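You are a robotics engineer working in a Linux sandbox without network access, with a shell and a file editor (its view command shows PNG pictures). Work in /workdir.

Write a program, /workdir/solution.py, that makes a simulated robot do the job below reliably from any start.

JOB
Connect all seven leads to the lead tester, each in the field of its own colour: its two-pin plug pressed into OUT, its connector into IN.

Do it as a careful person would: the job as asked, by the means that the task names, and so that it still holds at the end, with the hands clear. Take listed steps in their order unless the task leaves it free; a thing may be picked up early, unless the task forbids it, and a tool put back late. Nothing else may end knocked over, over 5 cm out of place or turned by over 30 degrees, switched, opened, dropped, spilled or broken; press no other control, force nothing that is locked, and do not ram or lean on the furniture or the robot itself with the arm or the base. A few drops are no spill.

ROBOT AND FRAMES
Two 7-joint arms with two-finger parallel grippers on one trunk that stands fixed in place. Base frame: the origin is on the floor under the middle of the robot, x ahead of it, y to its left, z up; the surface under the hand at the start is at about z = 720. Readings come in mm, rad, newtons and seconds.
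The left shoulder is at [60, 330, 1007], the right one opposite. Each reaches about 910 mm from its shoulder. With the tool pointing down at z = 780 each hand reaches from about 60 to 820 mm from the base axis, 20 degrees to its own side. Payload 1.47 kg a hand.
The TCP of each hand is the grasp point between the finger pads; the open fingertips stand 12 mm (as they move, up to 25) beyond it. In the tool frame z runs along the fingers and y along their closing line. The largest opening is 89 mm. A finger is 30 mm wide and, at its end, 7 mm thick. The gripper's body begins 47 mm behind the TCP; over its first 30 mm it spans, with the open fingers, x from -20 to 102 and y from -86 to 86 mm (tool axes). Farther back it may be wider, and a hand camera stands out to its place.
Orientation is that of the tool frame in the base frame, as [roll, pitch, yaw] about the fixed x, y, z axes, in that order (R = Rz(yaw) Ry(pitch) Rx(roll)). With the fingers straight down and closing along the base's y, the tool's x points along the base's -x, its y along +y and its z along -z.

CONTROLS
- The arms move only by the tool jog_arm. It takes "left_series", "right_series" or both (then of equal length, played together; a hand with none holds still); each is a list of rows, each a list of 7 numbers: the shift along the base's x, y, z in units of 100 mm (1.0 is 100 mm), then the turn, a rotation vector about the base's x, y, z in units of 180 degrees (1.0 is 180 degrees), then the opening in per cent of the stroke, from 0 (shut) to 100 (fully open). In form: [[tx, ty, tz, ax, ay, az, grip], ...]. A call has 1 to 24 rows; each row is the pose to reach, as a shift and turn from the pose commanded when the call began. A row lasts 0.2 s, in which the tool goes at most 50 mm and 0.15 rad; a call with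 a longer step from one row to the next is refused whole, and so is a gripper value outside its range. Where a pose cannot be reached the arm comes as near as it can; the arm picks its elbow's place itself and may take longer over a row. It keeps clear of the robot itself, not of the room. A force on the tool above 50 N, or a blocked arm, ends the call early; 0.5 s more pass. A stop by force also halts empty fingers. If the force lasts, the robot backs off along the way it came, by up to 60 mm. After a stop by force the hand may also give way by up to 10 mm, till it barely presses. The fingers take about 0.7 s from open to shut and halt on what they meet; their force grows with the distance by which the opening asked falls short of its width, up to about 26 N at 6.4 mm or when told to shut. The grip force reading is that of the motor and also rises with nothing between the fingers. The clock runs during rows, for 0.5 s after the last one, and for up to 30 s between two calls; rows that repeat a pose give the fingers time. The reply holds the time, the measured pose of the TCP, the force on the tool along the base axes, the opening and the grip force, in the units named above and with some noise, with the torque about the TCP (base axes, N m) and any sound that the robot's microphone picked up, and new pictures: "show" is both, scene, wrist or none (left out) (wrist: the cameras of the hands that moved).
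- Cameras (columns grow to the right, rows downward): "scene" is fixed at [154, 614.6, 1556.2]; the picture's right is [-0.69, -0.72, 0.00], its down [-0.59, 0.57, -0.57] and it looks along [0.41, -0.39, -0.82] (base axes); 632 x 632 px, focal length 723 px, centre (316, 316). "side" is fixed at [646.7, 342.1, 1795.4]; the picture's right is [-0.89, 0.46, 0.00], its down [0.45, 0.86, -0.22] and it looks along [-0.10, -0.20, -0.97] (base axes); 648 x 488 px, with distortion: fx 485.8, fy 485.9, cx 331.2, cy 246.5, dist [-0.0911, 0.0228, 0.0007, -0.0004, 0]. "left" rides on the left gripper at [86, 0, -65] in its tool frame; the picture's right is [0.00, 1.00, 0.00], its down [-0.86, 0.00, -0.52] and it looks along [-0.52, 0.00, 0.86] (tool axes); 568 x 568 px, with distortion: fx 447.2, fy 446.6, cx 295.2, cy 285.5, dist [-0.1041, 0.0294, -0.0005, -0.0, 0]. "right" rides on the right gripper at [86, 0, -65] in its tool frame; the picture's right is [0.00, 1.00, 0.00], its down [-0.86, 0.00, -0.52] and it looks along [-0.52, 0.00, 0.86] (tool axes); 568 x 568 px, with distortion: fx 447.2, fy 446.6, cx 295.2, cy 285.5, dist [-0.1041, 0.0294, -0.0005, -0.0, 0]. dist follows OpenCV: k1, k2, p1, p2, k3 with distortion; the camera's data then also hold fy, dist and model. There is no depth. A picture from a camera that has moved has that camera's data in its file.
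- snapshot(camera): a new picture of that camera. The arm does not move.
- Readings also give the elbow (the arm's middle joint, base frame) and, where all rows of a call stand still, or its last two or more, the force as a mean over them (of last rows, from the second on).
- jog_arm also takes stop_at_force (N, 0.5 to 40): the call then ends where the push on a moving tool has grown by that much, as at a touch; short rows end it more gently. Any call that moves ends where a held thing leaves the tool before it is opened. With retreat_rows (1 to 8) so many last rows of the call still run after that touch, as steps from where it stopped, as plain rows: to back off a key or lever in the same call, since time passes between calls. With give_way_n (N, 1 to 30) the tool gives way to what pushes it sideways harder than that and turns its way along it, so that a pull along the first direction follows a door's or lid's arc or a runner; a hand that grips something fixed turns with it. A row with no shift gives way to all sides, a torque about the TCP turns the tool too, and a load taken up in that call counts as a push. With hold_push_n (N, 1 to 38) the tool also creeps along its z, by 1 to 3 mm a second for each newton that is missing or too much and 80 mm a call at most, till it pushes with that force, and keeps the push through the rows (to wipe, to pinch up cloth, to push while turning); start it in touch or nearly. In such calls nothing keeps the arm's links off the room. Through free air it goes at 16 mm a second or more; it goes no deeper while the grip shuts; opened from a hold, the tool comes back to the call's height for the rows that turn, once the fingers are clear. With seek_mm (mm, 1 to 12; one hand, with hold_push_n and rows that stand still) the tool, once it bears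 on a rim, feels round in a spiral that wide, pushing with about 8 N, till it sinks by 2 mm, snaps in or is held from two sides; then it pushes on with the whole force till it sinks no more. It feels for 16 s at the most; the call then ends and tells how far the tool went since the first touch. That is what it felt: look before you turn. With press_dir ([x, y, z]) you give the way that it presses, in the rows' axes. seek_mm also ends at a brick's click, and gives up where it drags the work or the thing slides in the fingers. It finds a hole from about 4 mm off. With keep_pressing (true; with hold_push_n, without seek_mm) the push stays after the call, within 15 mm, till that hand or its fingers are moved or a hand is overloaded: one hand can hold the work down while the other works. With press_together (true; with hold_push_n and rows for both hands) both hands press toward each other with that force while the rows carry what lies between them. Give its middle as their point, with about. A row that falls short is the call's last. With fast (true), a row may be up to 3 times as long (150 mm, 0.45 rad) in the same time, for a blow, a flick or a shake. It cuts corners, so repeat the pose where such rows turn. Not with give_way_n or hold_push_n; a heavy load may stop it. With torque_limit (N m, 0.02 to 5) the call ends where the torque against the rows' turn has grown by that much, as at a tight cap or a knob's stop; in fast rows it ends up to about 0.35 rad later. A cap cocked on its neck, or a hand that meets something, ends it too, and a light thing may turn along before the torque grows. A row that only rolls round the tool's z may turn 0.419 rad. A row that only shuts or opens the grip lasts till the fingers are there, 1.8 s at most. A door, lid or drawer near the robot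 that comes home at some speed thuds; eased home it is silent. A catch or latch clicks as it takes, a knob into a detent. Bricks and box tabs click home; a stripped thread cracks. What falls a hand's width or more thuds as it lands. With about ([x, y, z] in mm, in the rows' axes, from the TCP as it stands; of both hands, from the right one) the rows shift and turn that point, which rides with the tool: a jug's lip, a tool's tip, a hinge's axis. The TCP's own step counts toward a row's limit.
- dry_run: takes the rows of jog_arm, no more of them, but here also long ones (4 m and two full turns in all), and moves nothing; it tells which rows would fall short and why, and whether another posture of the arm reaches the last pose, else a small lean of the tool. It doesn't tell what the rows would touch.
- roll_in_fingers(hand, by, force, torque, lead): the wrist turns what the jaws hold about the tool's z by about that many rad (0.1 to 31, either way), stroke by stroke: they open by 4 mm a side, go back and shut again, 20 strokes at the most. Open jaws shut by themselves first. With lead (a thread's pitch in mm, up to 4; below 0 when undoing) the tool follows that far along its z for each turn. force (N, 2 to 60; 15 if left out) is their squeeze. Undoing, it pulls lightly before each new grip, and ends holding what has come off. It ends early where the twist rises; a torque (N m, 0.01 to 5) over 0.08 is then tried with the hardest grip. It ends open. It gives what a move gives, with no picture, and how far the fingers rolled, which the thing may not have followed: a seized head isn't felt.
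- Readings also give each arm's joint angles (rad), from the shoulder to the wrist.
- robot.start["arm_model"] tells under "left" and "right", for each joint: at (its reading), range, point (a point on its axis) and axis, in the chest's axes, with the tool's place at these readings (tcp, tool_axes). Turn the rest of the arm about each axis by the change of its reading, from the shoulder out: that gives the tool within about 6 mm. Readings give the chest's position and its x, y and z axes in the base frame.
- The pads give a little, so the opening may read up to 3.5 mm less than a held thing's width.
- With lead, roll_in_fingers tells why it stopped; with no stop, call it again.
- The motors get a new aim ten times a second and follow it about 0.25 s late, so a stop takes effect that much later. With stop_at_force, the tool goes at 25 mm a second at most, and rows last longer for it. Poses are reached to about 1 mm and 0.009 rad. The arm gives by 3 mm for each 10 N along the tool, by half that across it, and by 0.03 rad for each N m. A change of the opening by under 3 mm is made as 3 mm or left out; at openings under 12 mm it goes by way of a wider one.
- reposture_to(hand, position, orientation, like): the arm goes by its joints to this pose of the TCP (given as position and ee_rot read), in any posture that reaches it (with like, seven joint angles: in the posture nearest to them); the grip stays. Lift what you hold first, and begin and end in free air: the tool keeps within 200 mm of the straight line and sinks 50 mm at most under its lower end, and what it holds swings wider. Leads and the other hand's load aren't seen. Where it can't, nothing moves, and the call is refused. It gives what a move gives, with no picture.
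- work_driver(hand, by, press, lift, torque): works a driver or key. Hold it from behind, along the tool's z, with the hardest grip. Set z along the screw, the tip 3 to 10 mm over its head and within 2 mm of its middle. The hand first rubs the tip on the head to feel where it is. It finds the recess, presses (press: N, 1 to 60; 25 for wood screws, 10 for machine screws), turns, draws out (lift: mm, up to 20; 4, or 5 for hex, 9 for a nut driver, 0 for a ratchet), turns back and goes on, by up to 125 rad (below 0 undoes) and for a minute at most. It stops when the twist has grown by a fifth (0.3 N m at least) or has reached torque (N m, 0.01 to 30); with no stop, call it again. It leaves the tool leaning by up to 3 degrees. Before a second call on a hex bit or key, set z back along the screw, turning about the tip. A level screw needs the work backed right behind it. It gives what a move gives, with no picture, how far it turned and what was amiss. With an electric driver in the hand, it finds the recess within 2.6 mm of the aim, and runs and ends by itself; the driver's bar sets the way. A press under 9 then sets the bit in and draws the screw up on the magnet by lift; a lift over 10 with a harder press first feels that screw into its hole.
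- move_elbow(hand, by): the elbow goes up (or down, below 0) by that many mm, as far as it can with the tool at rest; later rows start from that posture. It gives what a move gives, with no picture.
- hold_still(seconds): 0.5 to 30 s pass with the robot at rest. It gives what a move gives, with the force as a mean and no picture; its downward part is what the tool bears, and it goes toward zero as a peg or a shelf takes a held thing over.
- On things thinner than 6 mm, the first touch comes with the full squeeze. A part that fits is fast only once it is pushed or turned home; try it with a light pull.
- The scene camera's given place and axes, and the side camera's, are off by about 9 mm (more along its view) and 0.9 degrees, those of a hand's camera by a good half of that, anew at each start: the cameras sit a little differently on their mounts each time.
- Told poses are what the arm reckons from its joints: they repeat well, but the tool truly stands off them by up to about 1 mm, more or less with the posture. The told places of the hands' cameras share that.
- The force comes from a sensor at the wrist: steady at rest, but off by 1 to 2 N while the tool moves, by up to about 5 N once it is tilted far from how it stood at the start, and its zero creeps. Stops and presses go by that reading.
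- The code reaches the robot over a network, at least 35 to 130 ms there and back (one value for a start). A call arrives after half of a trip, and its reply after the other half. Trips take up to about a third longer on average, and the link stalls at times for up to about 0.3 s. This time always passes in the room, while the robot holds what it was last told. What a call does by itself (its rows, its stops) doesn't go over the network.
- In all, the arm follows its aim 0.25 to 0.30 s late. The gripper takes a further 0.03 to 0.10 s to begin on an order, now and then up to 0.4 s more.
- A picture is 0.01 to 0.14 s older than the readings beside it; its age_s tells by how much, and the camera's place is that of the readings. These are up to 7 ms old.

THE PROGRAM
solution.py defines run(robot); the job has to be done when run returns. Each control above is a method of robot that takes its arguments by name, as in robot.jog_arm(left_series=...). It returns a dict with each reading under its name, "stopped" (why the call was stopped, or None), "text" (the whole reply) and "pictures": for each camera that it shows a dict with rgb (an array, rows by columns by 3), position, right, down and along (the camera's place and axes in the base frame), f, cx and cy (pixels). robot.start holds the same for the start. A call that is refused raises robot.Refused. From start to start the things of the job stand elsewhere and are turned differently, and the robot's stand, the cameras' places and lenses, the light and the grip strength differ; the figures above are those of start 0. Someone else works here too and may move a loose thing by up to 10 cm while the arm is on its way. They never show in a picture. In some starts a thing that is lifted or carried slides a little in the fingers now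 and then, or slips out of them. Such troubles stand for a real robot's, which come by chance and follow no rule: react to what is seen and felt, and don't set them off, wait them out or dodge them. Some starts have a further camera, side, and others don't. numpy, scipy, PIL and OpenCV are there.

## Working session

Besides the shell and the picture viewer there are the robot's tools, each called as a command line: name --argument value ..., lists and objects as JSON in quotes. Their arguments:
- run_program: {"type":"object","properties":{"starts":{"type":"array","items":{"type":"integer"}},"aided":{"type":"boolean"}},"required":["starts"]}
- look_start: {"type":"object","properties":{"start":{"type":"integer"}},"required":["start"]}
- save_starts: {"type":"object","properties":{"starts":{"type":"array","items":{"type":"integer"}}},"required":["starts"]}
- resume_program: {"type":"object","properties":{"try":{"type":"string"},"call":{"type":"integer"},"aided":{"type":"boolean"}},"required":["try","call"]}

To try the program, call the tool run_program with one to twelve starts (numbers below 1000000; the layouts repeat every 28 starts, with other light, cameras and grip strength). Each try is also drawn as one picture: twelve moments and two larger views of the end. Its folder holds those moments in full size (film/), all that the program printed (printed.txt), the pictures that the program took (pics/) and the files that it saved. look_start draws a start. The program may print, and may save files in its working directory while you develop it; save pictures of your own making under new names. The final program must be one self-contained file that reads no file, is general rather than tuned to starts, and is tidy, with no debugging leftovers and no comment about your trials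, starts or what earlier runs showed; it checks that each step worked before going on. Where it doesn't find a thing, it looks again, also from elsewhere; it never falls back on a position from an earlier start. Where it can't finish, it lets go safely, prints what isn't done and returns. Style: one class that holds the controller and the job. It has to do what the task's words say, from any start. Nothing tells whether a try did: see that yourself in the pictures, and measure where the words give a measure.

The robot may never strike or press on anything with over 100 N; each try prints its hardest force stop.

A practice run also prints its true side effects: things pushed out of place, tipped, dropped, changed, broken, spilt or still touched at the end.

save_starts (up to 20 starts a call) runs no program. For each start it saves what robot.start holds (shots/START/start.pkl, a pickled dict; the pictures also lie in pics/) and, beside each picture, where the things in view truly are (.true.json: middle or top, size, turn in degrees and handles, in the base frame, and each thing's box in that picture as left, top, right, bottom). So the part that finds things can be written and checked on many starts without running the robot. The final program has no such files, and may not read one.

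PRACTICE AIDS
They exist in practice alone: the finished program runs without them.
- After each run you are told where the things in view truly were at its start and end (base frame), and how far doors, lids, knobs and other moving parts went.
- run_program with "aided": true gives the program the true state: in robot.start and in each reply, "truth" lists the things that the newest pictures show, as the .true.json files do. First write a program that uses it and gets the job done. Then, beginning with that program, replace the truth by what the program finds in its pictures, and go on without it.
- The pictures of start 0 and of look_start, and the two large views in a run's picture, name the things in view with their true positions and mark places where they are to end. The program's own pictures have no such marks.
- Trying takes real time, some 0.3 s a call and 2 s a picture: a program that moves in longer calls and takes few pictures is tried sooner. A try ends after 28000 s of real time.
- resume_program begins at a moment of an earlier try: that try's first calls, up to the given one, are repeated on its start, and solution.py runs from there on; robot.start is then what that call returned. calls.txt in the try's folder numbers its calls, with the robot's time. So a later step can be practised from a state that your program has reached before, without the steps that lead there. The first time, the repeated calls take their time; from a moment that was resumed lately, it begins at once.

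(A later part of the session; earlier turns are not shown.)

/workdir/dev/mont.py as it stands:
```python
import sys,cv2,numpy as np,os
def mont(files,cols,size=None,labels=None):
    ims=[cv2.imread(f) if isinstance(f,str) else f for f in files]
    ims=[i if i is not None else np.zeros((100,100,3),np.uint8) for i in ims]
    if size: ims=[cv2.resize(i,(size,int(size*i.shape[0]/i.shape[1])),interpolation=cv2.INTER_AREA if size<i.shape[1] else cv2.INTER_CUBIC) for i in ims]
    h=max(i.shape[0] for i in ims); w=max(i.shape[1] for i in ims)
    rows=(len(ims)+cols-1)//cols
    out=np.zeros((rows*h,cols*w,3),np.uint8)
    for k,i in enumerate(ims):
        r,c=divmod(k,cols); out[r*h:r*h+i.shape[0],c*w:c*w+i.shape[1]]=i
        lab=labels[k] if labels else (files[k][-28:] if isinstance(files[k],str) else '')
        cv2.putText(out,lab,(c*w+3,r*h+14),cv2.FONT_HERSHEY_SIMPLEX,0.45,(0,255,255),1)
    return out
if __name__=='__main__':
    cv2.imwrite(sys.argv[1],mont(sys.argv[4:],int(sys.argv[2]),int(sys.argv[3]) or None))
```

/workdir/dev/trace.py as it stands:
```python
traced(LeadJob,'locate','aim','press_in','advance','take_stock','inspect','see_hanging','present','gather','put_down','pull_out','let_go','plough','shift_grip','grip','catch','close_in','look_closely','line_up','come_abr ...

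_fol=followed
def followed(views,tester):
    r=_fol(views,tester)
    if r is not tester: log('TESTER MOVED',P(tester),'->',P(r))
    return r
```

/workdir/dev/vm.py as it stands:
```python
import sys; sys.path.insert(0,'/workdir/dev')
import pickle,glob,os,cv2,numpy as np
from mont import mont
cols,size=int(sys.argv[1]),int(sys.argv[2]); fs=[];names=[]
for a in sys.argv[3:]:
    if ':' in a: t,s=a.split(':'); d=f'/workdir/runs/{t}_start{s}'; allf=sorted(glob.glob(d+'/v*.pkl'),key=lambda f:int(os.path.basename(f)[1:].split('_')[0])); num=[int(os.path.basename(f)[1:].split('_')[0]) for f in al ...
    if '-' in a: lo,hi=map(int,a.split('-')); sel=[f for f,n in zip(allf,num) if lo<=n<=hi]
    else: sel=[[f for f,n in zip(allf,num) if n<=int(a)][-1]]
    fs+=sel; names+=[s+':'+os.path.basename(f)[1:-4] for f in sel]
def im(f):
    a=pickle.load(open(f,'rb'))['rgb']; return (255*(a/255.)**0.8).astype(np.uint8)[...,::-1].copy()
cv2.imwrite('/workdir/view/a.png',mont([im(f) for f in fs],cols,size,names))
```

```bash
cd /workdir; python dev/sg.py 038 6 60 220; python dev/vm.py 4 420 038:6 70-135 264-290
```

```text
 64LOOKl 65l(302,-41,1048) 66LOOKl 67LOOKr
fits 3 ('hanging',) pfit(like=0.75 score=2243 [392.4 -49.8 834.1] x=[5 5 -100] z=[95 -30 3]) pfit(like=-0.33 score=363 [368.7 -48.8 774.6] x=[46 5 -88] z=[88 -15 45])
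polished 3 [392.7 -49.6 833.8] x=[4 5 -100] z=[96 -29 3]
<see_hanging (<[392.7 -49.6 833.8] x=[4 5 -100] z=[96 -29 3]>,(s,s,s)) [23.2s]
>close_in left('grey', 'plug') <[392.7 -49.6 833.8] x=[4 5 -100] z=[-96 29 -3]> (s,s,s) 68l(291,-26,948) 69LOOKl
polished 4 [392.7 -49.5 833.7] x=[5 5 -100] z=[-96 29 -3] 70l(337,-37,898)g58.0 71l(378,-46,855) 72l(378,-46,855)g28.4 73l(378,-46,855)
>gather
>come_abreast 74r(423,-196,1064)g20.9 75r(423,-196,1065) 76l(378,24,925) 77l(415,111,929) 78l(502,-23,944) 79l(581,-25,830)
>press_in left
>line_up left 80LOOKl 81l(581,-25,829) 82l(580,-26,810) «the left tool went since the first touch: [-0.5, -0.4, -11.9] heard: snap row 2 (left hand): it sank and bears again, or is held f» 83l(580,-26,810)g36.7 84l(542,-25,849) 85l(502,45,980) 86l(502,45,980) 87l(502,45,1012) 88repl(202,418,1121) 89r(517,-23,828)
>press_in right
>line_up right 90LOOKr 91r(517,-23,827) 92r(507,-22,807)F1,1,3 «the right tool went since the first touch: [-10.3, 0.9, -12.5] row 2 (right hand): it sank and bears again, or is held from two si» 93r(508,-22,830)
>line_up right 94LOOKr
>plough right ((0,72),(0,-13),(0,0),(16,0),(-16,0),(0,0),(0,18)) 95r(504,50,830) 96r(504,50,816) «row 10 (right hand): touch» 97r(503,50,817) 98r(520,49,818) 99r(516,-36,818) 100r(516,-22,818) 101r(534,-23,818) 102r(501,-22,819) 103r(517,-22,818) 104r(518,-5,818) 105r(517,-23,822) 106r(508,-22,802) «the right tool went since the first touch: [-9.0, -0.3, -14.5] row 2 (right hand): it sank and bears again, or is held from two si»
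>shift_grip right 107r(508,-22,802)g28.8 108r(521,-23,812) 109r(521,-22,812)g25.2 110r(519,-21,804)g21.2 «row 13 (right hand): the force on the tool passed its limit at 50 N (the readings are from after the stop)» 111r(519,-20,827)
>line_up right 112LOOKr
>plough right ((-30,72),(-30,0),(36,0),(0,0),(0,20),(0,-13)) 113r(507,50,834) 114r(508,50,814) 115r(508,50,816) 116r(493,51,816) 117r(490,-21,816) 118r(557,-24,815) 119r(521,-23,817) 120r(521,-2,815) 121r(520,-36,816) 122r(521,-23,822) 123r(518,-36,804)F3,2,8 «the right tool went since the first touch: [-3.4, -13.8, -0.2]» 124r(514,-39,822)
>line_up right 125LOOKr
>plough right ((16,72),(16,-13),(-16,-13),(-16,20)) 126r(507,51,823) 127r(507,50,803) «row 11 (right hand): touch» 128r(507,49,806) 129r(540,48,805) 130r(536,-36,806) 131r(504,-35,805) 132r(505,-1,805) 133r(521,-23,816) 134r(524,-33,804)F4,1,9 «the right tool went since the first touch: [3.5, -9.8, -0.1]» 135r(520,-35,821) 136r(480,-21,873)
<press_in SETBACK it does not go in
>put_down right 137r(410,-18,771) 138r(410,-18,748) «row 3 (right hand): touch» 139r(410,-18,748)g29.9 140r(408,-57,788) 141r(369,-57,979) 142r(369,-56,980)
>look_closely grey [410.1 -16.4 729.7] 143r(369,9,920) 144LOOKr 145r(404,-130,889) 146LOOKr
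fits 2 () cfit(like=0.56 score=1259 [492. -64.6 733.2] x=[97 -22 -12] z=[-22 -55 -80]) cfit(like=0.55 score=1256 [492. -64.6 733.2] x=[97 -22 -12] z=[-22 -55 -81])
>plan_seating (grey,connector)
<plan_seating plan(right connector pick [476.3 -56. 755.1] x=[80 0 60] z=[57 -30 -77] grip [-19.8 0. 20.3] x=[71 0 71] z=[71 0 -71] w=21.0 cost=5.2) [0.3s]
>aim plan(right connector pick [476.3 -56. 755.1] x=[80 0 60] z=[57 -30 -77] grip [-19.8 0. 20.3] x=[71 0 71] z=[71 0 -71] w=21.0 cost=5.2) 147r(403,-130,1038) 148repr(479,-39,1030) 149r(480,-39,823) 150LOOKr 151r(477,-51,780)g34.9 152r(476,-57,755) 153r(477,-57,756)g24.8 154r(458,-151,913) 155r(453,-171,930)
>put_down right 156r(408,-68,772) 157r(408,-68,767)g21.2 «row 2 (right hand): touch» 158r(408,-68,767)g29.9 159r(406,-107,806) 160r(367,-107,980) 161r(367,-107,980)
>look_closely grey [408.8 -48.8 746.4] 162r(367,-22,935) 163LOOKr 164r(314,-100,910) 165LOOKr
fits 2 () cfit(like=0.33 score=1454 [414.2 -53.8 744.7] x=[73 65 19] z=[7 -35 93]) cfit(like=0.33 score=1455 [414.2 -53.8 744.6] x=[73 65 18] z=[-8 35 -93])
>plan_seating (grey,connector)
>locate grey 166r(309,20,1016) 167LOOKr 168r(306,-185,1008) 169LOOKr
fits 2 () cfit(like=0.41 score=609 [202.9 130. 754.6] x=[-48 -33 -81] z=[-85 -5 53]) cfit(like=0.38 score=557 [212.9 126.7 779.4] x=[-12 63 -77] z=[-98 6 20])
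>look_closely grey [202.9 130. 754.6] 170r(306,-185,1022) 171repr(203,-417,1121) 172repl(197,88,1020) 173l(196,89,946) 174LOOKl 175l(219,212,932) 176LOOKl
fits 2 () cfit(like=0.19 score=437 [187.8 122.4 739.2] x=[5 -93 -37] z=[-98 3 -20]) cfit(like=0.16 score=346 [182.6 133.1 764.9] x=[-22 -5 97] z=[-97 5 -22])
>look_closely grey [414.5 -54.5 744.7] 177l(425,-130,926) 178LOOKl 179l(422,54,907) 180LOOKl
fits 2 () cfit(like=0.30 score=1331 [413.7 -54. 747.6] x=[73 66 17] z=[-10 34 -94]) cfit(like=0.30 score=1334 [413.7 -53.9 747.5] x=[73 66 17] z=[-10 34 -93])
>look_closely grey [207.8 -20.9 768.2] 181l(210,-73,957) 182LOOKl 183l(219,78,936) 184LOOKl
fits 2 () cfit(like=0.21 score=312 [180.1 10. 782.5] x=[-19 20 96] z=[98 -1 19]) cfit(like=0.21 score=367 [182.8 6.4 766.4] x=[14 -70 -70] z=[-98 1 -20]) 185l(380,301,1060) 186LOOKl 187l(520,289,1060) 188LOOKl 189l(520,100,1060) 190LOOKl 191l(369,100,1060) 192LOOKl 193repl(202,418,1121) 194r(379,-301,1060) 195LOOKr 196r(521,-290,1060) 197LOOKr 198r(520,-20,1059) 199LOOKr 200r(371,-20,1061) 201LOOKr
fits 8 () cfit(like=0.07 score=1526 [421.7 -57.6 727.] x=[82 58 0] z=[0 0 100]) cfit(like=0.03 score=1530 [421.7 -57.6 727.] x=[82 58 0] z=[0 0 100])
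>look_closely grey [421.7 -57.6 727.] 202r(428,-4,915) 203LOOKr 204r(406,-177,881) 205LOOKr
fits 2 () cfit(like=0.26 score=1312 [415.4 -54.1 744.] x=[71 67 22] z=[-14 -18 97]) cfit(like=0.26 score=1314 [415.4 -54.2 744.] x=[71 66 22] z=[-13 -19 97])
>look_closely grey [745.4 -503.1 816.3] 206r(711,-477,1007) 207LOOKr 208r(682,-621,957) 209LOOKr
fits 2 () cfit(like=-0.15 score=-139 [745.3 -515.2 860.8] x=[26 43 -87] z=[-26 90 36]) cfit(like=-0.26 score=484 [759.7 -584.1 810.5] x=[-33 -46 82] z=[94 -15 30])
>plan_seating (grey,connector)
>plan_turning (grey,connector)
>pull_out (grey,plug) 210r(655,-608,1022) 211repr(203,-417,1121) 212repl(497,-23,1012) 213l(498,-22,949) 214l(498,-21,949)g40.3 215l(571,-25,818) 216l(581,-25,807) 217l(581,-26,807)g28.1 218l(582,-23,856) «heard: pop»
<pull_out True [8.7s]
>catch right 219l(494,39,1160) 220l(468,60,1160)
```

View /workdir/view/a.png

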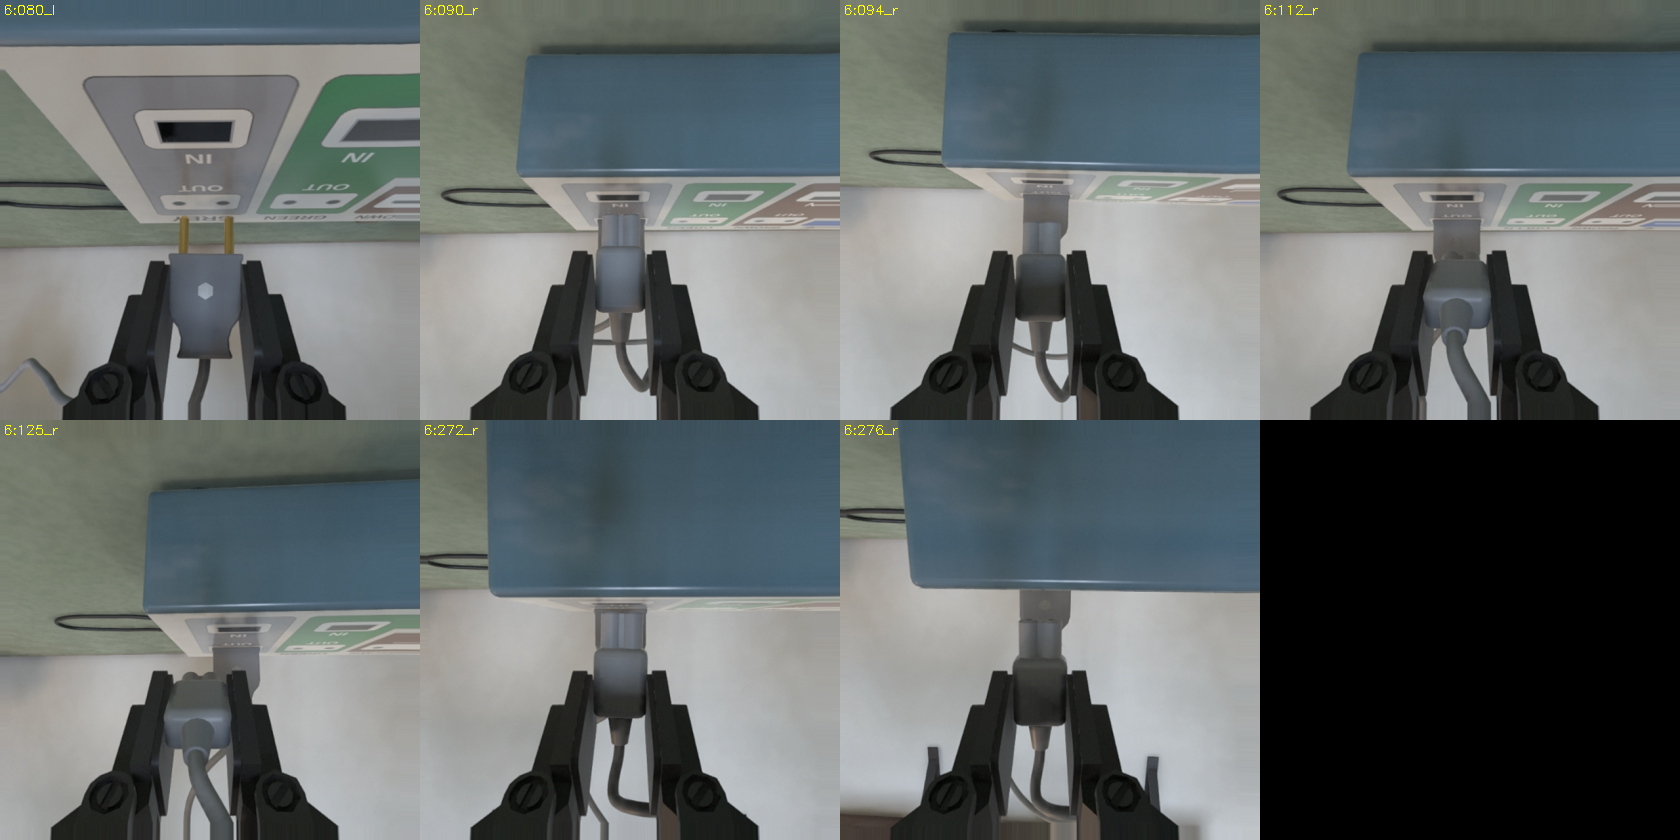

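```bash
cd /workdir; cat dev/ev.py; cat src/e_see.py
```

```text
# ev.py colour TRY:START n n ... -> picture and evidence
import re,sys,glob,pickle,os
exec(''.join(open(f).read() for f in sorted(glob.glob('/workdir/src/[a-h]*.py'))))
sys.path.insert(0,'/workdir/dev'); from mont import mont
def load(d,n):
    f,=glob.glob(f'/workdir/runs/{d}/v{n:03d}_[lr].pkl'); v=pickle.load(open(f,'rb'))
    mounted(v,inverse(v['told'])@v['pose']); return classify(v,v['tester'],v['white'])
if __name__=='__main__':
    ims=[];names=[]
    for a in sys.argv[1:]:
        if a in FIELDS: c=a; continue
        if ':' in a: d=a.replace(':','_start'); continue
        v=load(d,int(a)); s=sight(v,c,absent=FIELDS)
        ims+=[v['rgb'][...,::-1].copy(),np.dstack([127+127*s['maps'][...,0]]*2+[127+127*s['maps'].max(-1)]).astype(np.uint8)]; names+=[d[-2:]+':'+a,c]
    cv2.imwrite('/workdir/view/a.png',mont(ims,4,400,names))


# ---------------------------------------------------------------- seeing the leads
# Colours are taken relative to the bare table beside them: mean contrast() and the spread of its brightness.

TABLE_TINT = np.array([-0.45, -0.10, -0.01])
TINTS = {'grey': (-0.05, 0.10, 0.08, 0.20), 'green': (-0.45, -0.42, -0.08, 0.22), 'brown': (-0.55, 0.36, -0.22, 0.22),
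         'blue': (-0.21, -0.25, 0.70, 0.22), 'white': (0.52, 0.08, 0.05, 0.16), 'red': (-0.37, 1.00, -0.46, 0.22),
         'black': (-0.85, 0.09, 0.08, 0.20), 'brass': (0.0, 0.24, -0.48, 0.35),
         'table': (0.0, 0.0, 0.0, 0.14), 'shadow': (-0.38, 0.0, 0.0, 0.22), 'sunlit': (0.35, 0.03, -0.07, 0.22),
         'casing': (-0.35, -0.16, 0.30, 0.30)}
DAYLIGHT = np.array([0.0, -0.022, 0.06])
# The upright faces of a hanging end catch the window's light, in which colourless plastic looks bluish.
DAYLIT = {'white': (0.2, -0.01, 0.19, 0.25), 'grey': (-0.15, -0.01, 0.21, 0.25), 'black': (-0.8, -0.01, 0.21, 0.25)}
# What a lead's plastic may pass for in a sheen or in shade, and how much that counts for it: where a lead of that
# other colour may be, and where none can be.
KIN = {'black': {'grey': (0.4, 0.9), 'brown': (-0.2, 0.8)}, 'grey': {'white': (0.1, 0.5), 'black': (-0.2, 0.5)},
       'brown': {'red': (0.1, 0.5), 'black': (-0.2, 0.0)}, 'red': {'brown': (0.2, 0.5)}, 'white': {'grey': (0.2, 0.9)},
       'green': {}, 'blue': {}}


def panel_white(view, tester):
    """Samples of contrast() on the plain rim of the tester's top."""
    pixels = project(view['pose'], apply(tester, grid(-79, 28, -120, 120, 1)[::107, ::48]))
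    return list(sample(contrast(view['rgb']), pixels)[open_sight(view, pixels)])


def cast_on_tester(view, tester):
    """For each pixel the depth at which it meets the tester (huge if it misses), and that point in its frame."""
    camera = (inverse(tester) @ view['pose']).astype(np.float32)
    rays = cv2.transform(RAYS, camera[:3, :3])
    rays[rays == 0] = 1e-9
    low, high = ((np.float32(corner) - camera[:3, 3]) / rays for corner in
                 ((TESTER_NEAR - 1, -TESTER_END - 1, -TESTER_HEIGHT), (TESTER_FAR + 1, TESTER_END + 1, 0)))
    enter, leave = np.minimum(low, high).max(-1), np.maximum(low, high).min(-1)
    depth = np.where((enter < leave) & (enter > 0), enter, np.float32(9999))
    return depth, camera[:3, 3] + rays * depth[..., None]


def table_shade(colours, bare, white):
    """The colour that the table has, or would have, at each pixel."""
    small, bare = (cv2.resize(a, None, fx=0.125, fy=0.125, interpolation=cv2.INTER_AREA)
                   for a in (colours, bare.astype(np.float32)))
    shade = np.zeros_like(small) + (white + TABLE_TINT).astype(np.float32)
    for blur, spread in ((14, (0.5, 0.06, 0.1)), (7, (0.3, 0.04, 0.07)), (4, (0.18, 0.03, 0.05))):
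        weight = (bare * np.exp(-0.5 * (((small - shade) / spread) ** 2).sum(-1))).astype(np.float32)[..., None]
        shade = ((cv2.GaussianBlur(small * weight, (0, 0), blur) + 0.01 * shade)
                 / (cv2.GaussianBlur(weight, (0, 0), blur)[..., None] + 0.01))
    return cv2.resize(shade, (SIZE, SIZE))


def unlikeness(tint, material):
    """Squared distance of each pixel's tint from a material's, in units of its spread."""
    *mean, spread = material
    hue = np.array([0, mean[1], mean[2]])
    cover = (np.diag([spread, 0.025, 0.03]) ** 2 + np.diag([0, 1, 1]) * (0.08 ** 2 * hue @ hue)
             + 0.05 * np.outer(hue, hue) + np.outer(DAYLIGHT, DAYLIGHT))
    whiten = np.linalg.cholesky(np.linalg.inv(cover)).T
    return cv2.transform(cv2.transform(tint, np.c_[whiten, -whiten @ mean]) ** 2, np.ones((1, 3)))


def classify(view, tester, white):
    """Adds to a view each pixel's material, how sure that is, and where the tester shows."""
    smooth = cv2.GaussianBlur(view['rgb'].astype(np.float32), (0, 0), 0.9)
    colours = contrast(smooth)
    view['depth'], view['hit'] = cast_on_tester(view, tester)
    tint = colours - table_shade(colours, (view['blind'] == 0) & (view['depth'] > 9000), white)
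    apart = {name: unlikeness(tint, material) for name, material in TINTS.items()}
    glare = smooth[..., 1] * ((tint[..., 0] > 0.15) & (smooth.min(-1) > 150))
    apart['white'] = apart['white'] * np.clip((242 - glare) / 20, 0, 1) - np.clip((glare - 205) / 3, 0, 8)
    table = np.stack([*apart.values(), np.full((SIZE, SIZE), 14, np.float32)])
    best, second = np.partition(table, 1, axis=0)[:2]
    view['evidence'] = {name: np.clip((np.where(apart[name] == best, second, best) - apart[name]) * 20, -100, 100)
                        .astype(np.int8) for name in (*FIELDS, 'brass')}
    view['daylit'] = {name: np.clip((best - unlikeness(tint, material)) * 30, -100, 100).astype(np.int8)
                      for name, material in DAYLIT.items()}
    view['bare'] = ((np.minimum(np.minimum(apart['table'], apart['shadow']), apart['sunlit']) == best)
                    & (colours[..., 1] < white[1]))
    return view


def sight(view, colour, known=(), absent=(), hanging=False):
    """Two maps from -1 to 1 (0: can't tell): does a pixel show this lead's plastic, and does it show brass?

    Known parts, given as (kind, pose), are blanked out; absent are the colours of leads that cannot be there."""
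    plastic, brass = (view['evidence'][name].astype(np.float32) / 100 for name in (colour, 'brass'))
    if hanging and colour in DAYLIT:
        plastic = np.maximum(plastic, view['daylit'][colour] / np.float32(100))
    brass = np.maximum(brass, np.minimum(plastic, -0.01))
    panel = (view['depth'] < 9000) & (view['hit'][..., 2] > -4)
    for name, worth in KIN[colour].items():
        passes = (view['evidence'][name] > -20) & (hanging | ~panel)
        plastic = np.where(passes, np.maximum(plastic, worth[name in absent]), plastic)
    alike = np.abs(view['hit'][..., 1] - socket_place(colour, 'plug')[1]) < 24
    if colour in ('white', 'grey'):
        alike = cv2.dilate((panel_picture(view['hit']).min(-1) > 140).astype(np.uint8), np.ones((5, 5), np.uint8)) > 0
    maps = np.stack([np.where(alike & panel, np.minimum(plastic, 0.1), plastic), brass], -1)
    for kind, part in known:
        maps[cv2.dilate(covered(view, *part_blocks(kind, part)), np.ones((5, 5), np.uint8)) > 0] = -0.3
    maps[view['blind'] > 0] = 0
    return {'view': view, 'maps': maps, 'matrix': LENS @ inverse(view['pose'])[:3], 'eye': view['pose'][:3, 3]}


def sights_of(sights, place):
    """The sights that show a place, less the pixels in which the tester stands before it."""
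    out = []
    for s in sights:
        u, v, depth = s['matrix'] @ np.append(place, 1)
        if depth > 40 and -15 < min(u, v) / depth and max(u, v) / depth < SIZE + 15:
            out.append(dict(s, maps=s['maps'] * (s['view']['depth'] > depth - 25)[..., None], scale=FOCUS / depth))
    return out


def softened(sights, blur):
    return [dict(s, maps=cv2.GaussianBlur(s['maps'], (0, 0), blur * s['scale'])) for s in sights]


def look_up(maps, homogeneous):
    depth = np.maximum(homogeneous[..., 2, :], 1.0)
    return cv2.remap(maps, homogeneous[..., 0, :] / depth, homogeneous[..., 1, :] / depth, cv2.INTER_LINEAR)


def pose_scores(sights, skin, poses):
    """The evidence (mm2) within the part's outline, summed over the sights, for each of many poses."""
    points, areas, brass = skin
    corners = np.vstack([points.T, np.ones(len(points))]).astype(np.float32)
    facets = np.vstack([areas.T, -(points * areas).sum(1)]).astype(np.float32)
    total = np.zeros(len(poses))
    for s in sights:
        eye = np.einsum('nji,nj->ni', poses[:, :3, :3], s['eye'] - poses[:, :3, 3])
        shown = np.maximum(np.c_[eye, np.ones(len(eye))].astype(np.float32) @ facets, 0)
        values = look_up(s['maps'], ((s['matrix'] @ poses).astype(np.float32).reshape(-1, 4) @ corners)
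                         .reshape(len(poses), 3, -1))
        total += (shown * np.where(brass, 1.5 * values[..., 1], values[..., 0])).sum(1) / np.linalg.norm(eye, axis=1)
    bottom = (poses[:, 2].astype(np.float32) @ corners).min(1)
    return total - 8.0 * len(sights) * np.maximum(TABLE - 1 - bottom, 0) ** 2


def many_moves(sixes):
    out = np.tile(np.eye(4), (len(sixes), 1, 1))
    out[:, :3, :3], out[:, :3, 3] = Rotation.from_rotvec(sixes[:, 3:]).as_matrix(), sixes[:, :3]
    return out


def climb(sights, skin, part, spread, rounds, count, stiffness=0.0):
    """Score and pose of the best fit near a pose, by a random search that narrows; spread is in the part's frame."""
    random = np.random.default_rng(0)
    mean, shape = np.zeros(6), np.eye(6)
    for _ in range(rounds):
        half = random.standard_normal((count // 2, 6)) @ np.linalg.cholesky(shape).T
        tries = mean + np.vstack([half, -half])
        scores = pose_scores(sights, skin, part @ many_moves(tries * spread)) - stiffness * (tries ** 2).sum(1)
        best = tries[np.argsort(-scores)[:count // 6]]
        shape = 0.3 * shape + 0.7 * (best - mean).T @ (best - mean) / len(best) + 1e-6 * np.eye(6)
        mean = best.mean(0)
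    part = part @ small_move(mean * spread)
    return pose_scores(sights, skin, part[None])[0], part


def outline(view, kind, part):
    """Masks of a part's plastic and brass in a view, and each pixel's distance from them."""
    blocks = list(zip(part_blocks(kind, part), PIECES[kind]))
    body, pins = (covered(view, *(points for points, piece in blocks if piece[3] == made_of)) > 0
                  for made_of in ('plastic', 'brass'))
    return body, pins, cv2.distanceTransform((~(body | pins)).astype(np.uint8), cv2.DIST_L2, 3)


def likeness(sights, kind, part):
    """How well a pose explains the pictures: up to 1, high where the outline is filled and stands free."""
    sums, counts = np.zeros(3), np.zeros(3)
    for s in sights:
        body, pins, away = outline(s['view'], kind, part)
        ring = (away > 1.5 * s['scale']) & (away < 5 * s['scale'])
        for k, values in enumerate((s['maps'][body, 0], -s['maps'][ring, 0], s['maps'][pins & ~body, 1])):
            sums[k] += values.sum()
            counts[k] += np.count_nonzero(values)
    fill, free, pins = sums / (counts + 30)
    return min(fill, fill / 2 + free - 0.5) + (0.4 * min(pins - 0.3, 0) if kind == 'plug' else 0)


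def adapted(s, kind, part):
    """A sight in which the plastic near a part is told from the rest by the colours inside and around its outline."""
    (body, _, away), free = outline(s['view'], kind, part), s['view']['blind'] == 0
    inside = (cv2.distanceTransform(body.astype(np.uint8), cv2.DIST_L2, 3) > 1.5 * s['scale']) & free
    zone = (away < 9 * s['scale']) & free
    ring = zone & (away > 2.5 * s['scale'])
    if min(inside.sum(), ring.sum()) < 40:
        return s
    colours = cv2.transform(cv2.GaussianBlur(s['view']['rgb'].astype(np.float32), (0, 0), 0.8),
                            np.array([(1, 1, 1), (9, -9, 0), (-4, -4, 8)]) / 36)
    near, far = (cKDTree(known[::max(len(known) // 400, 1)]).query(colours[zone], k=[20])[0][:, 0] + 0.4
                 for known in (colours[inside], colours[ring]))
    maps = s['maps'].copy()
    maps[zone, 0] = np.clip(2 * (far - near) / (far + near), -1, 1)
    return dict(s, maps=maps)


def polished(sights, kind, part):
    """A part's pose, fitted more finely by the colours that it has just here."""
    for _ in range(2):
        own = [adapted(s, kind, part) for s in sights_of(sights, part[:3, 3])]
        _, part = climb(softened(own, 0.6), SKINS[kind][1], part, np.array((1, 1, 1, 0.15, 0.06, 0.06)), 9, 72)
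    return part


def lumps(sights, places, count):
    """Those of the places at which the sights show a lump of the lead's colour; a stripe is no lump."""
    votes, seen = np.zeros(len(places)), np.zeros(len(places))
    corners = np.pad(np.vstack([places.T, np.ones(len(places))]), ((0, 0), (0, -len(places) % 1000)), mode='edge')
    for s in sights:
        known = (s['maps'][..., 0] != 0).astype(np.float32)
        scale = FOCUS / max(1.2 * (s['eye'][2] - TABLE), 180)
        inner, outer = (cv2.GaussianBlur(s['maps'][..., 0] + known, (0, 0), 5.5 * scale),
                        cv2.blur(s['maps'][..., 0] + known, (int(90 * scale),) * 2))
        for angle in np.arange(12) * np.pi / 12:
            shift = np.round(50 * scale * np.array([np.cos(angle), np.sin(angle)])).astype(int)
            outer = np.maximum(outer, np.minimum(np.roll(inner, shift, (0, 1)), np.roll(inner, -shift, (0, 1))))
        at = (s['matrix'] @ corners).astype(np.float32)
        lump, known, depth = look_up(np.stack([inner - outer, known, s['view']['depth']], -1),
                                     at.reshape(3, -1, 1000).swapaxes(0, 1)).reshape(-1, 3)[:len(places)].T
        known = known * (depth > at[2, :len(places)] - 5)
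        votes += lump * known
        seen += known
    votes, found = votes / (seen + 0.7), []
    while len(found) < count and votes.max() > 0.15:
        found.append(places[np.argmax(votes)])
        votes[np.linalg.norm(places - found[-1], axis=1) < 24] = 0
    return found


def fit_part(sights, kind, place, stance):
    """The best pose of a part near a place: 'lying' flat on the table, 'hanging' by its cord, or turned in 'any' way."""
    sights, lying = sights_of(sights, place), stance == 'lying'
    freedom = np.array([1, 1, 0, 0, 0, 1]) if lying else np.ones(6)
    sixes = np.c_[np.random.default_rng(0).normal(0, 3, (1200, 3)), Rotation.random(1200, random_state=0).as_rotvec()]
    if lying:
        place, sixes[:, 5] = np.append(place[:2], TABLE + LYING[kind]), np.linspace(0, 2 * np.pi, len(sixes))
    seeds = pose(place) @ many_moves(sixes[::4 if lying else 1] * freedom) @ pose(X * 4)
    if stance == 'hanging':
        seeds = pose(place, turn(Y * np.pi / 2)) @ many_moves(np.vstack([sixes * (2.5, 1.5, 1.5, 0, tilt, tilt) for tilt in (0.2, 0.55)]))
        seeds = seeds @ many_moves(np.outer(np.arange(len(seeds)), (0, 0, 0, 1, 0, 0)))
    soft = softened(sights, 2.0)
    seeds = list(seeds[np.argsort(-pose_scores(soft, SKINS[kind][0], seeds))[:3 if lying else 9]])
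    seeds += [] if stance == 'hanging' else [part @ pose(-8 * X, turn(Z * np.pi)) for part in seeds[:2]]
    fits = [climb(soft, SKINS[kind][0], part, freedom * (3, 3, 3, 0.4, 0.2, 0.2), 5, 60) for part in seeds]
    seeds = [part for _, part in sorted(fits, key=lambda fit: -fit[0])[:2 if lying else 3]]
    seeds += [] if lying else [rolled(seeds[0], degrees) for degrees in (45, 90, 135)]
    sharp = softened(sights, 0.8)
    score, part = max((climb(sharp, SKINS[kind][1], part, freedom * (1, 1, 1, 0.15, 0.06, 0.06), 5 if lying else 9, 72)
                       for part in seeds), key=lambda fit: fit[0])
    return {'pose': part, 'score': score, 'likeness': likeness(sights, kind, part)}


def fit_anyhow(sights, kind, place):
    """The best pose of a part near a place; it is taken to lie flat unless another pose fits clearly better."""
    flat, free = (fit_part(sights, kind, place, stance) for stance in ('lying', 'any'))
    return flat if flat['score'] > 0.95 * free['score'] else free


def best_fits(sights, kinds, room, count, stance=None):
    """Fits of some kinds of end to the lumps that the sights show among some places, the likeliest first."""
    fits = [dict(fit_part(sights, kind, lump, stance) if stance else fit_anyhow(sights, kind, lump), kind=kind)
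            for lump in lumps(sights, room[room[:, 2] > TABLE + 4], count) for kind in kinds]
    return sorted(fits, key=lambda fit: -fit['likeness'])


def differ(first, second):
    """Has anything moved between two pictures of a camera at rest?"""
    change = cv2.GaussianBlur(np.log((first + 20.0) / (second + 20.0)), (0, 0), 2)
    return (np.abs(change - change.mean((0, 1))).max(-1) > 0.2).sum() > 25
```

```bash
cd /workdir; for t in 033 034 035 036 037 038; do ls -d runs/${t}_* 2>/dev/null | wc -l; done; for t in 030 031 032 034 035 037 038; do grep -h "first touch" runs/${t}_*/log.txt 2>/dev/null | sed 's/.*jog \(.\).*first touch: \(\[[^]]*\]\)\(.*\)/\1 \2 \3/' | awk -v t=$t '{n++; if ($0 ~ /heard: snap/) s++; else if ($0 ~ /it sank/) h++} END{print t,n,s,h}'; done; grep -h "first touch" runs/03[0-8]_*/log.txt | grep -v "heard: snap" | grep "it sank" | sed 's/.*jog \(.\).*p=\(\[[^]]*\]\).*first touch: \(\[[^]]*\]\)\(.*\)/\1 \2 \3/' 
```

```text
4
12
0
12
12
12
030 190 168 7
031 10 10 
032 173 150 13
034 206 167 15
035   
037 65 58 3
038 72 58 12
l [564.3, -64.6, 812.1] [-1.8, -0.2, -12.3]
r [498.8, -24.2, 811.7] [-4.0, 1.6, -9.4]
r [499.5, -26.1, 810.6] [-3.6, -0.8, -9.8]
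l [546.1, 30.3, 811.3] [-0.4, -0.1, -8.6]
r [555.1, -26.5, 810.1] [-5.5, -1.5, -10.0]
l [555.9, -31.7, 810.7] [-0.7, 0.1, -5.7]
r [497.6, 139.3, 808.7] [-0.9, 0.7, -6.0]
r [546.9, 21.2, 813.0] [-8.4, 5.4, -8.8]
r [507.7, 106.6, 810.4] [-6.5, 4.3, -10.5]
r [500.6, -8.3, 811.4] [0.0, 0.1, -5.5]
l [559.6, 24.9, 816.8] [-3.3, 1.0, -7.1]
r [524.9, -131.1, 807.7] [-1.1, 0.3, -10.9]
l [582.2, -35.4, 809.8] [-0.8, 0.3, -7.6]
l [581.1, 54.4, 814.4] [2.2, 7.5, -5.1]
r [452.7, 192.7, 814.1] [-10.0, -2.8, -7.1]
r [445.8, 191.7, 801.6] [-17.2, -3.3, -18.8]
l [645.1, -107.9, 816.7] [-3.0, 0.2, -6.3]
l [644.3, -107.5, 803.6] [-3.7, 0.1, -17.7]
r [552.0, -4.7, 811.4] [-11.1, 0.6, -8.1]
r [553.5, -5.2, 801.9] [-9.9, 0.0, -16.5]
r [533.2, -25.2, 811.3] [-10.1, 4.9, -10.1]
r [533.3, -26.0, 801.8] [-9.8, 4.1, -17.1]
r [536.1, -26.6, 807.9] [-7.6, 3.7, -12.0]
r [536.6, -26.9, 802.0] [-7.8, 4.0, -14.6]
l [535.6, 40.2, 807.4] [-2.2, 0.6, -14.9]
l [605.3, -54.9, 815.9] [-1.6, -0.7, -8.0]
l [592.4, 118.9, 811.6] [-0.1, 0.8, -7.0]
l [592.8, 118.1, 811.4] [0.3, 0.1, -6.2]
l [563.7, 161.1, 818.5] [-5.5, 0.9, -6.7]
l [562.8, 161.2, 818.2] [-6.3, 0.6, -6.5]
l [563.7, 161.3, 818.1] [-6.0, 1.9, -6.6]
l [564.6, 161.6, 816.3] [-4.6, 0.5, -8.1]
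r [488.1, 201.6, 810.5] [-12.0, -1.1, -7.0]
r [495.7, 198.9, 799.0] [-5.6, -3.1, -13.9]
l [542.0, 116.0, 812.2] [-1.2, -0.2, -7.5]
r [476.8, 38.4, 808.9] [-5.4, -0.6, -11.8]
r [602.8, 204.2, 813.6] [-3.0, -0.3, -6.9]
l [667.3, 237.2, 810.0] [-0.7, 0.2, -7.5]
r [606.3, 203.4, 807.2] [-0.9, 0.5, -7.9]
l [641.0, 276.7, 811.4] [1.1, 5.0, -5.5]
l [633.5, 261.6, 817.6] [-2.2, -1.0, -0.7]
l [635.2, 265.1, 816.3] [-0.6, 2.5, -2.4]
l [634.1, 258.2, 798.4] [-1.9, -4.7, -18.6]
l [633.2, 254.9, 800.0] [-3.2, -7.7, -4.9]
l [637.2, 269.8, 795.7] [1.0, 1.1, -11.5]
r [485.2, 6.2, 805.7] [-4.3, -0.5, -14.0]
r [510.6, 100.7, 807.8] [-4.9, 2.4, -12.8]
r [507.1, -21.5, 807.4] [-10.3, 0.9, -12.5]
r [508.1, -22.5, 802.2] [-9.0, -0.3, -14.5]
r [515.1, -22.8, 805.0] [-8.0, -0.4, -17.0]
```

```bash
cd /workdir; python dev/sg.py 038 245 190 296 | cut -c1-900; python dev/vm.py 4 420 038:245 200 204 218 231 252 254 038:21 226 230 038:49 222 226
```

```text
 190LOOKl P[685,232,785] y76 t0 C[497,230,735] y-43 t75;
fits 2 () cfit(like=0.77 score=1337 [499.4 229.7 735.2] x=[-88 -40 -27] z=[-25 85 -46]) cfit(like=0.66 score=1207 [501.9 231.2 736.7] x=[-89 -38 -27] z=[21 -84 50])
>plan_seating (black,connector)
<plan_seating plan(left connector pick [506.6 242.1 754.6] x=[97 20 -16] z=[-5 -48 -88] grip [-16.5 -17.6 0.] x=[-88 47 0] z=[47 88 0] w=14.0 cost=0.8) [0.2s]
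>aim plan(left connector pick [506.6 242.1 754.6] x=[97 20 -16] z=[-5 -48 -88] grip [-16.5 -17.6 0.] x=[-88 47 0] z=[47 88 0] w=14.0 cost=0.8) 191l(498,273,1036) 192l(497,273,817) 193LOOKl 194l(504,252,776)g28.3 195l(506,242,755) 196l(506,242,755)g14.0 197l(574,276,929) 198l(578,278,929) 199l(636,263,825)
>press_in left
>line_up left 200LOOKl P[685,232,785] y76 t0 C[631,245,807] y-104 t10 inhand l [2 1 0]; 201l(636,263,824) 202l(634,262,818) «the left tool went since the first touch: [-2.2, -1.0, -0.7] row 2 (left hand): it sank and bears again, or is held from two sides» 203l(634,262,842)
>line_up left 204LOOKl P[685,232,785] y76 t0 C[629,245,824] y-104 t12 inhand l [1 0 1];
>plough left ((0,72),(0,-13),(0,0),(16,0),(-16,0),(0,0),(0,18)) 205l(626,288,826) 206l(626,288,820) «row 6 (left hand): touch» 207l(626,288,822) 208l(640,285,822) 209l(634,250,823) 210l(636,264,822) 211l(651,259,823) 212l(621,267,821) 213l(637,264,823) 214l(640,280,822) 215l(636,263,826) 216l(635,265,816) «the left tool went since the first touch: [-0.6, 2.5, -2.4] row 2 (left hand): it sank and bears again, or is held from two sides» 217l(635,264,841)
>line_up left 218LOOKl P[685,232,785] y76 t0 C[630,248,825] y-106 t17 inhand l [-1 -1 1];
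>plough left ((-30,72),(-30,0),(36,0),(0,0),(0,20),(0,-13)) 219l(626,288,828) 220l(626,288,818) «row 8 (left hand): touch» 221l(626,288,820) 222l(612,292,820) 223l(607,270,820) 224l(663,257,821) «row 5 (left hand): touch» 225l(637,263,819) 226l(641,282,820) 227l(633,250,820) 228l(636,263,826) 229l(634,258,798) «the left tool went since the first touch: [-1.9, -4.7, -18.6] row 2 (left hand): it sank and bears again, or is held from two side» 230l(634,258,822)
>line_up left 231LOOKl P[685,232,785] y76 t0 C[629,239,819] y-104 t35 inhand l [-10 2 0];
>plough left ((16,72),(16,-13),(-16,-13),(-16,20)) 232l(626,288,826) 233l(627,289,806) 234l(626,288,808) 235l(657,281,808) 236l(649,247,809) 237l(617,254,808) 238l(626,287,808) 239l(636,263,819) 240l(633,255,800)F-1,0,3 «the left tool went since the first touch: [-3.2, -7.7, -4.9] row 2 (left hand): it sank and bears again, or is held from two sides» 241l(633,255,824) 242l(597,273,876)
<press_in SETBACK it does not go in
>put_down left 243l(504,233,864) 244l(492,230,773) 245l(493,229,765)F0,-1,3 «row 2 (left hand): touch» 246l(493,230,764)g23.1 247l(499,256,813) 248l(459,256,981) «heard: thud» 249l(459,256,981)
>look_closely black [492.1 225.7 747.7] 250l(390,198,912) 251LOOKl P[685,232,785] y76 t0 C[543,231,730] y-72 t77; 252l(420,286,919) 253LOOKl
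fits 2 () cfit(like=0.83 score=1594 [547.3 230.8 730.1] x=[-93 -29 -23] z=[-5 -52 85]) cfit(like=0.82 score=1609 [547.6 230.9 729.9] x=[-93 -28 -24] z=[-12 -37 92])
>plan_seating (black,connector)
<plan_seating plan(left connector pick [552.9 249.6 755.6] x=[99 2 -17] z=[-13 -58 -80] grip [-16.5 -27.6 0.] x=[-88 47 0] z=[47 88 0] w=14.0 cost=11.0) [0.1s]
>aim plan(left connector pick [552.9 249.6 755.6] x=[99 2 -17] z=[-13 -58 -80] grip [-16.5 -27.6 0.] x=[-88 47 0] z=[47 88 0] w=14.0 cost=11.0) 254l(548,290,813) 255LOOKl 256l(550,269,772)g27.6 257l(551,252,754) 258l(552,252,755)F1,-1,3g16.1 259l(577,283,928)g15.1 260l(581,287,930)
>put_down left 261l(518,326,841) 262l(518,327,782) 263l(519,326,763) «row 3 (left hand): touch» 264l(518,327,763)g23.9 265l(538,344,811) 266l(498,344,980) 267l(498,344,980)
>look_closely black [505.9 315.6 735.4] 268l(408,222,877) 269LOOKl P[685,232,785] y76 t0 C[520,311,730] y-87 t90; 270l(527,370,922) 271LOOKl
fits 2 () cfit(like=0.79 score=1557 [522.5 311.7 729.6] x=[-100 -4 3] z=[4 -42 91]) cfit(like=0.79 score=1561 [522.4 311.7 729.7] x=[-100 -4 3] z=[4 -43 90])
>plan_seating (black,connector)
>locate black 272l(465,199,1028) 273LOOKl 274l(518,395,1033) 275LOOKl
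fits 2 () cfit(like=0.77 score=1617 [522.4 312.5 727.] x=[-100 -3 0] z=[0 0 100]) cfit(like=0.77 score=1625 [522.4 312.5 727.] x=[-100 -3 0] z=[0 0 100])
>look_closely black [522.4 312.5 727.] 276l(454,201,872) 277LOOKl 278l(498,345,918) 279LOOKl
fits 2 () cfit(like=0.79 score=1538 [522.7 311.9 730.5] x=[-100 -4 2] z=[-4 46 -89]) cfit(like=0.79 score=1558 [522.7 311.9 730.5] x=[-100 -4 1] z=[3 -44 90])
>plan_seating (black,connector)
>plan_turning (black,connector)
<plan_turning plan(left connector~ pick [525.2 299.5 754.4] x=[-100 -4 2] z=[-4 46 -89] grip [-1.5 0. 27.] x=[100 0 0] z=[0 0 -100] w=21.0 cost=5.9) [1.0s]
>pull_out (black,plug) 280l(497,346,1020) 281repl(591,254,1012) 282l(591,253,950) 283l(591,253,950)g40.0 284l(591,253,950) 285l(602,251,959) 286l(603,251,959)g39.5 287repl(605,252,944) 288repl(607,251,929) 289repl(610,251,914) 290repl(612,251,898) 291l(665,237,821) 292l(673,235,809) 293l(673,235,808)F0,0,3g28.1 294l(674,235,859) «heard: pop»
<pull_out True [12.6s]
>catch right 295l(664,236,958) 296l(514,215,1161)
```

View /workdir/view/a.png

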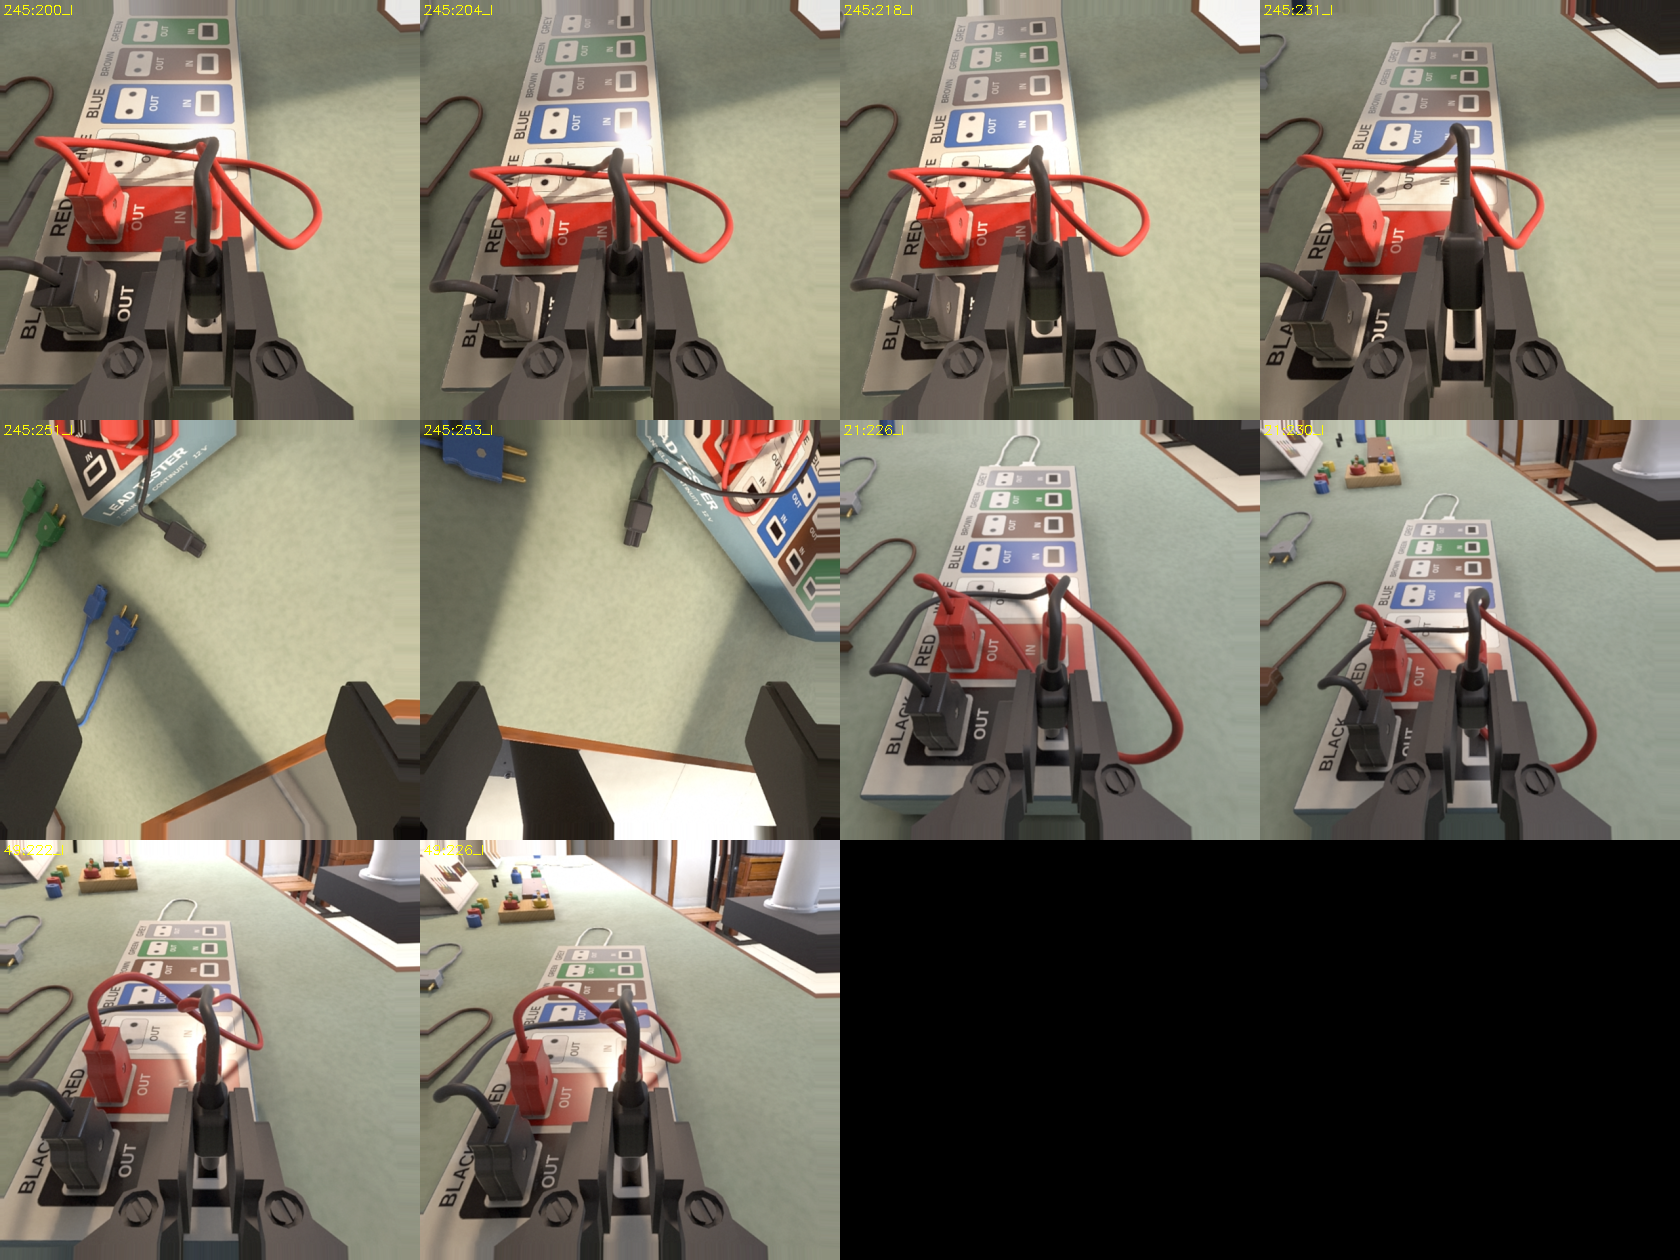

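```bash
cd /workdir; cat src/[a-m]*.py > solution.py; cp -r src src_v039; python -c "
import ast;ast.parse(open('/workdir/solution.py').read())"; python -m pyflakes solution.py 2>&1 | head; wc solution.py
```

```text
python3.13: No module named pyflakes
  2027  13103 107107 solution.py
```

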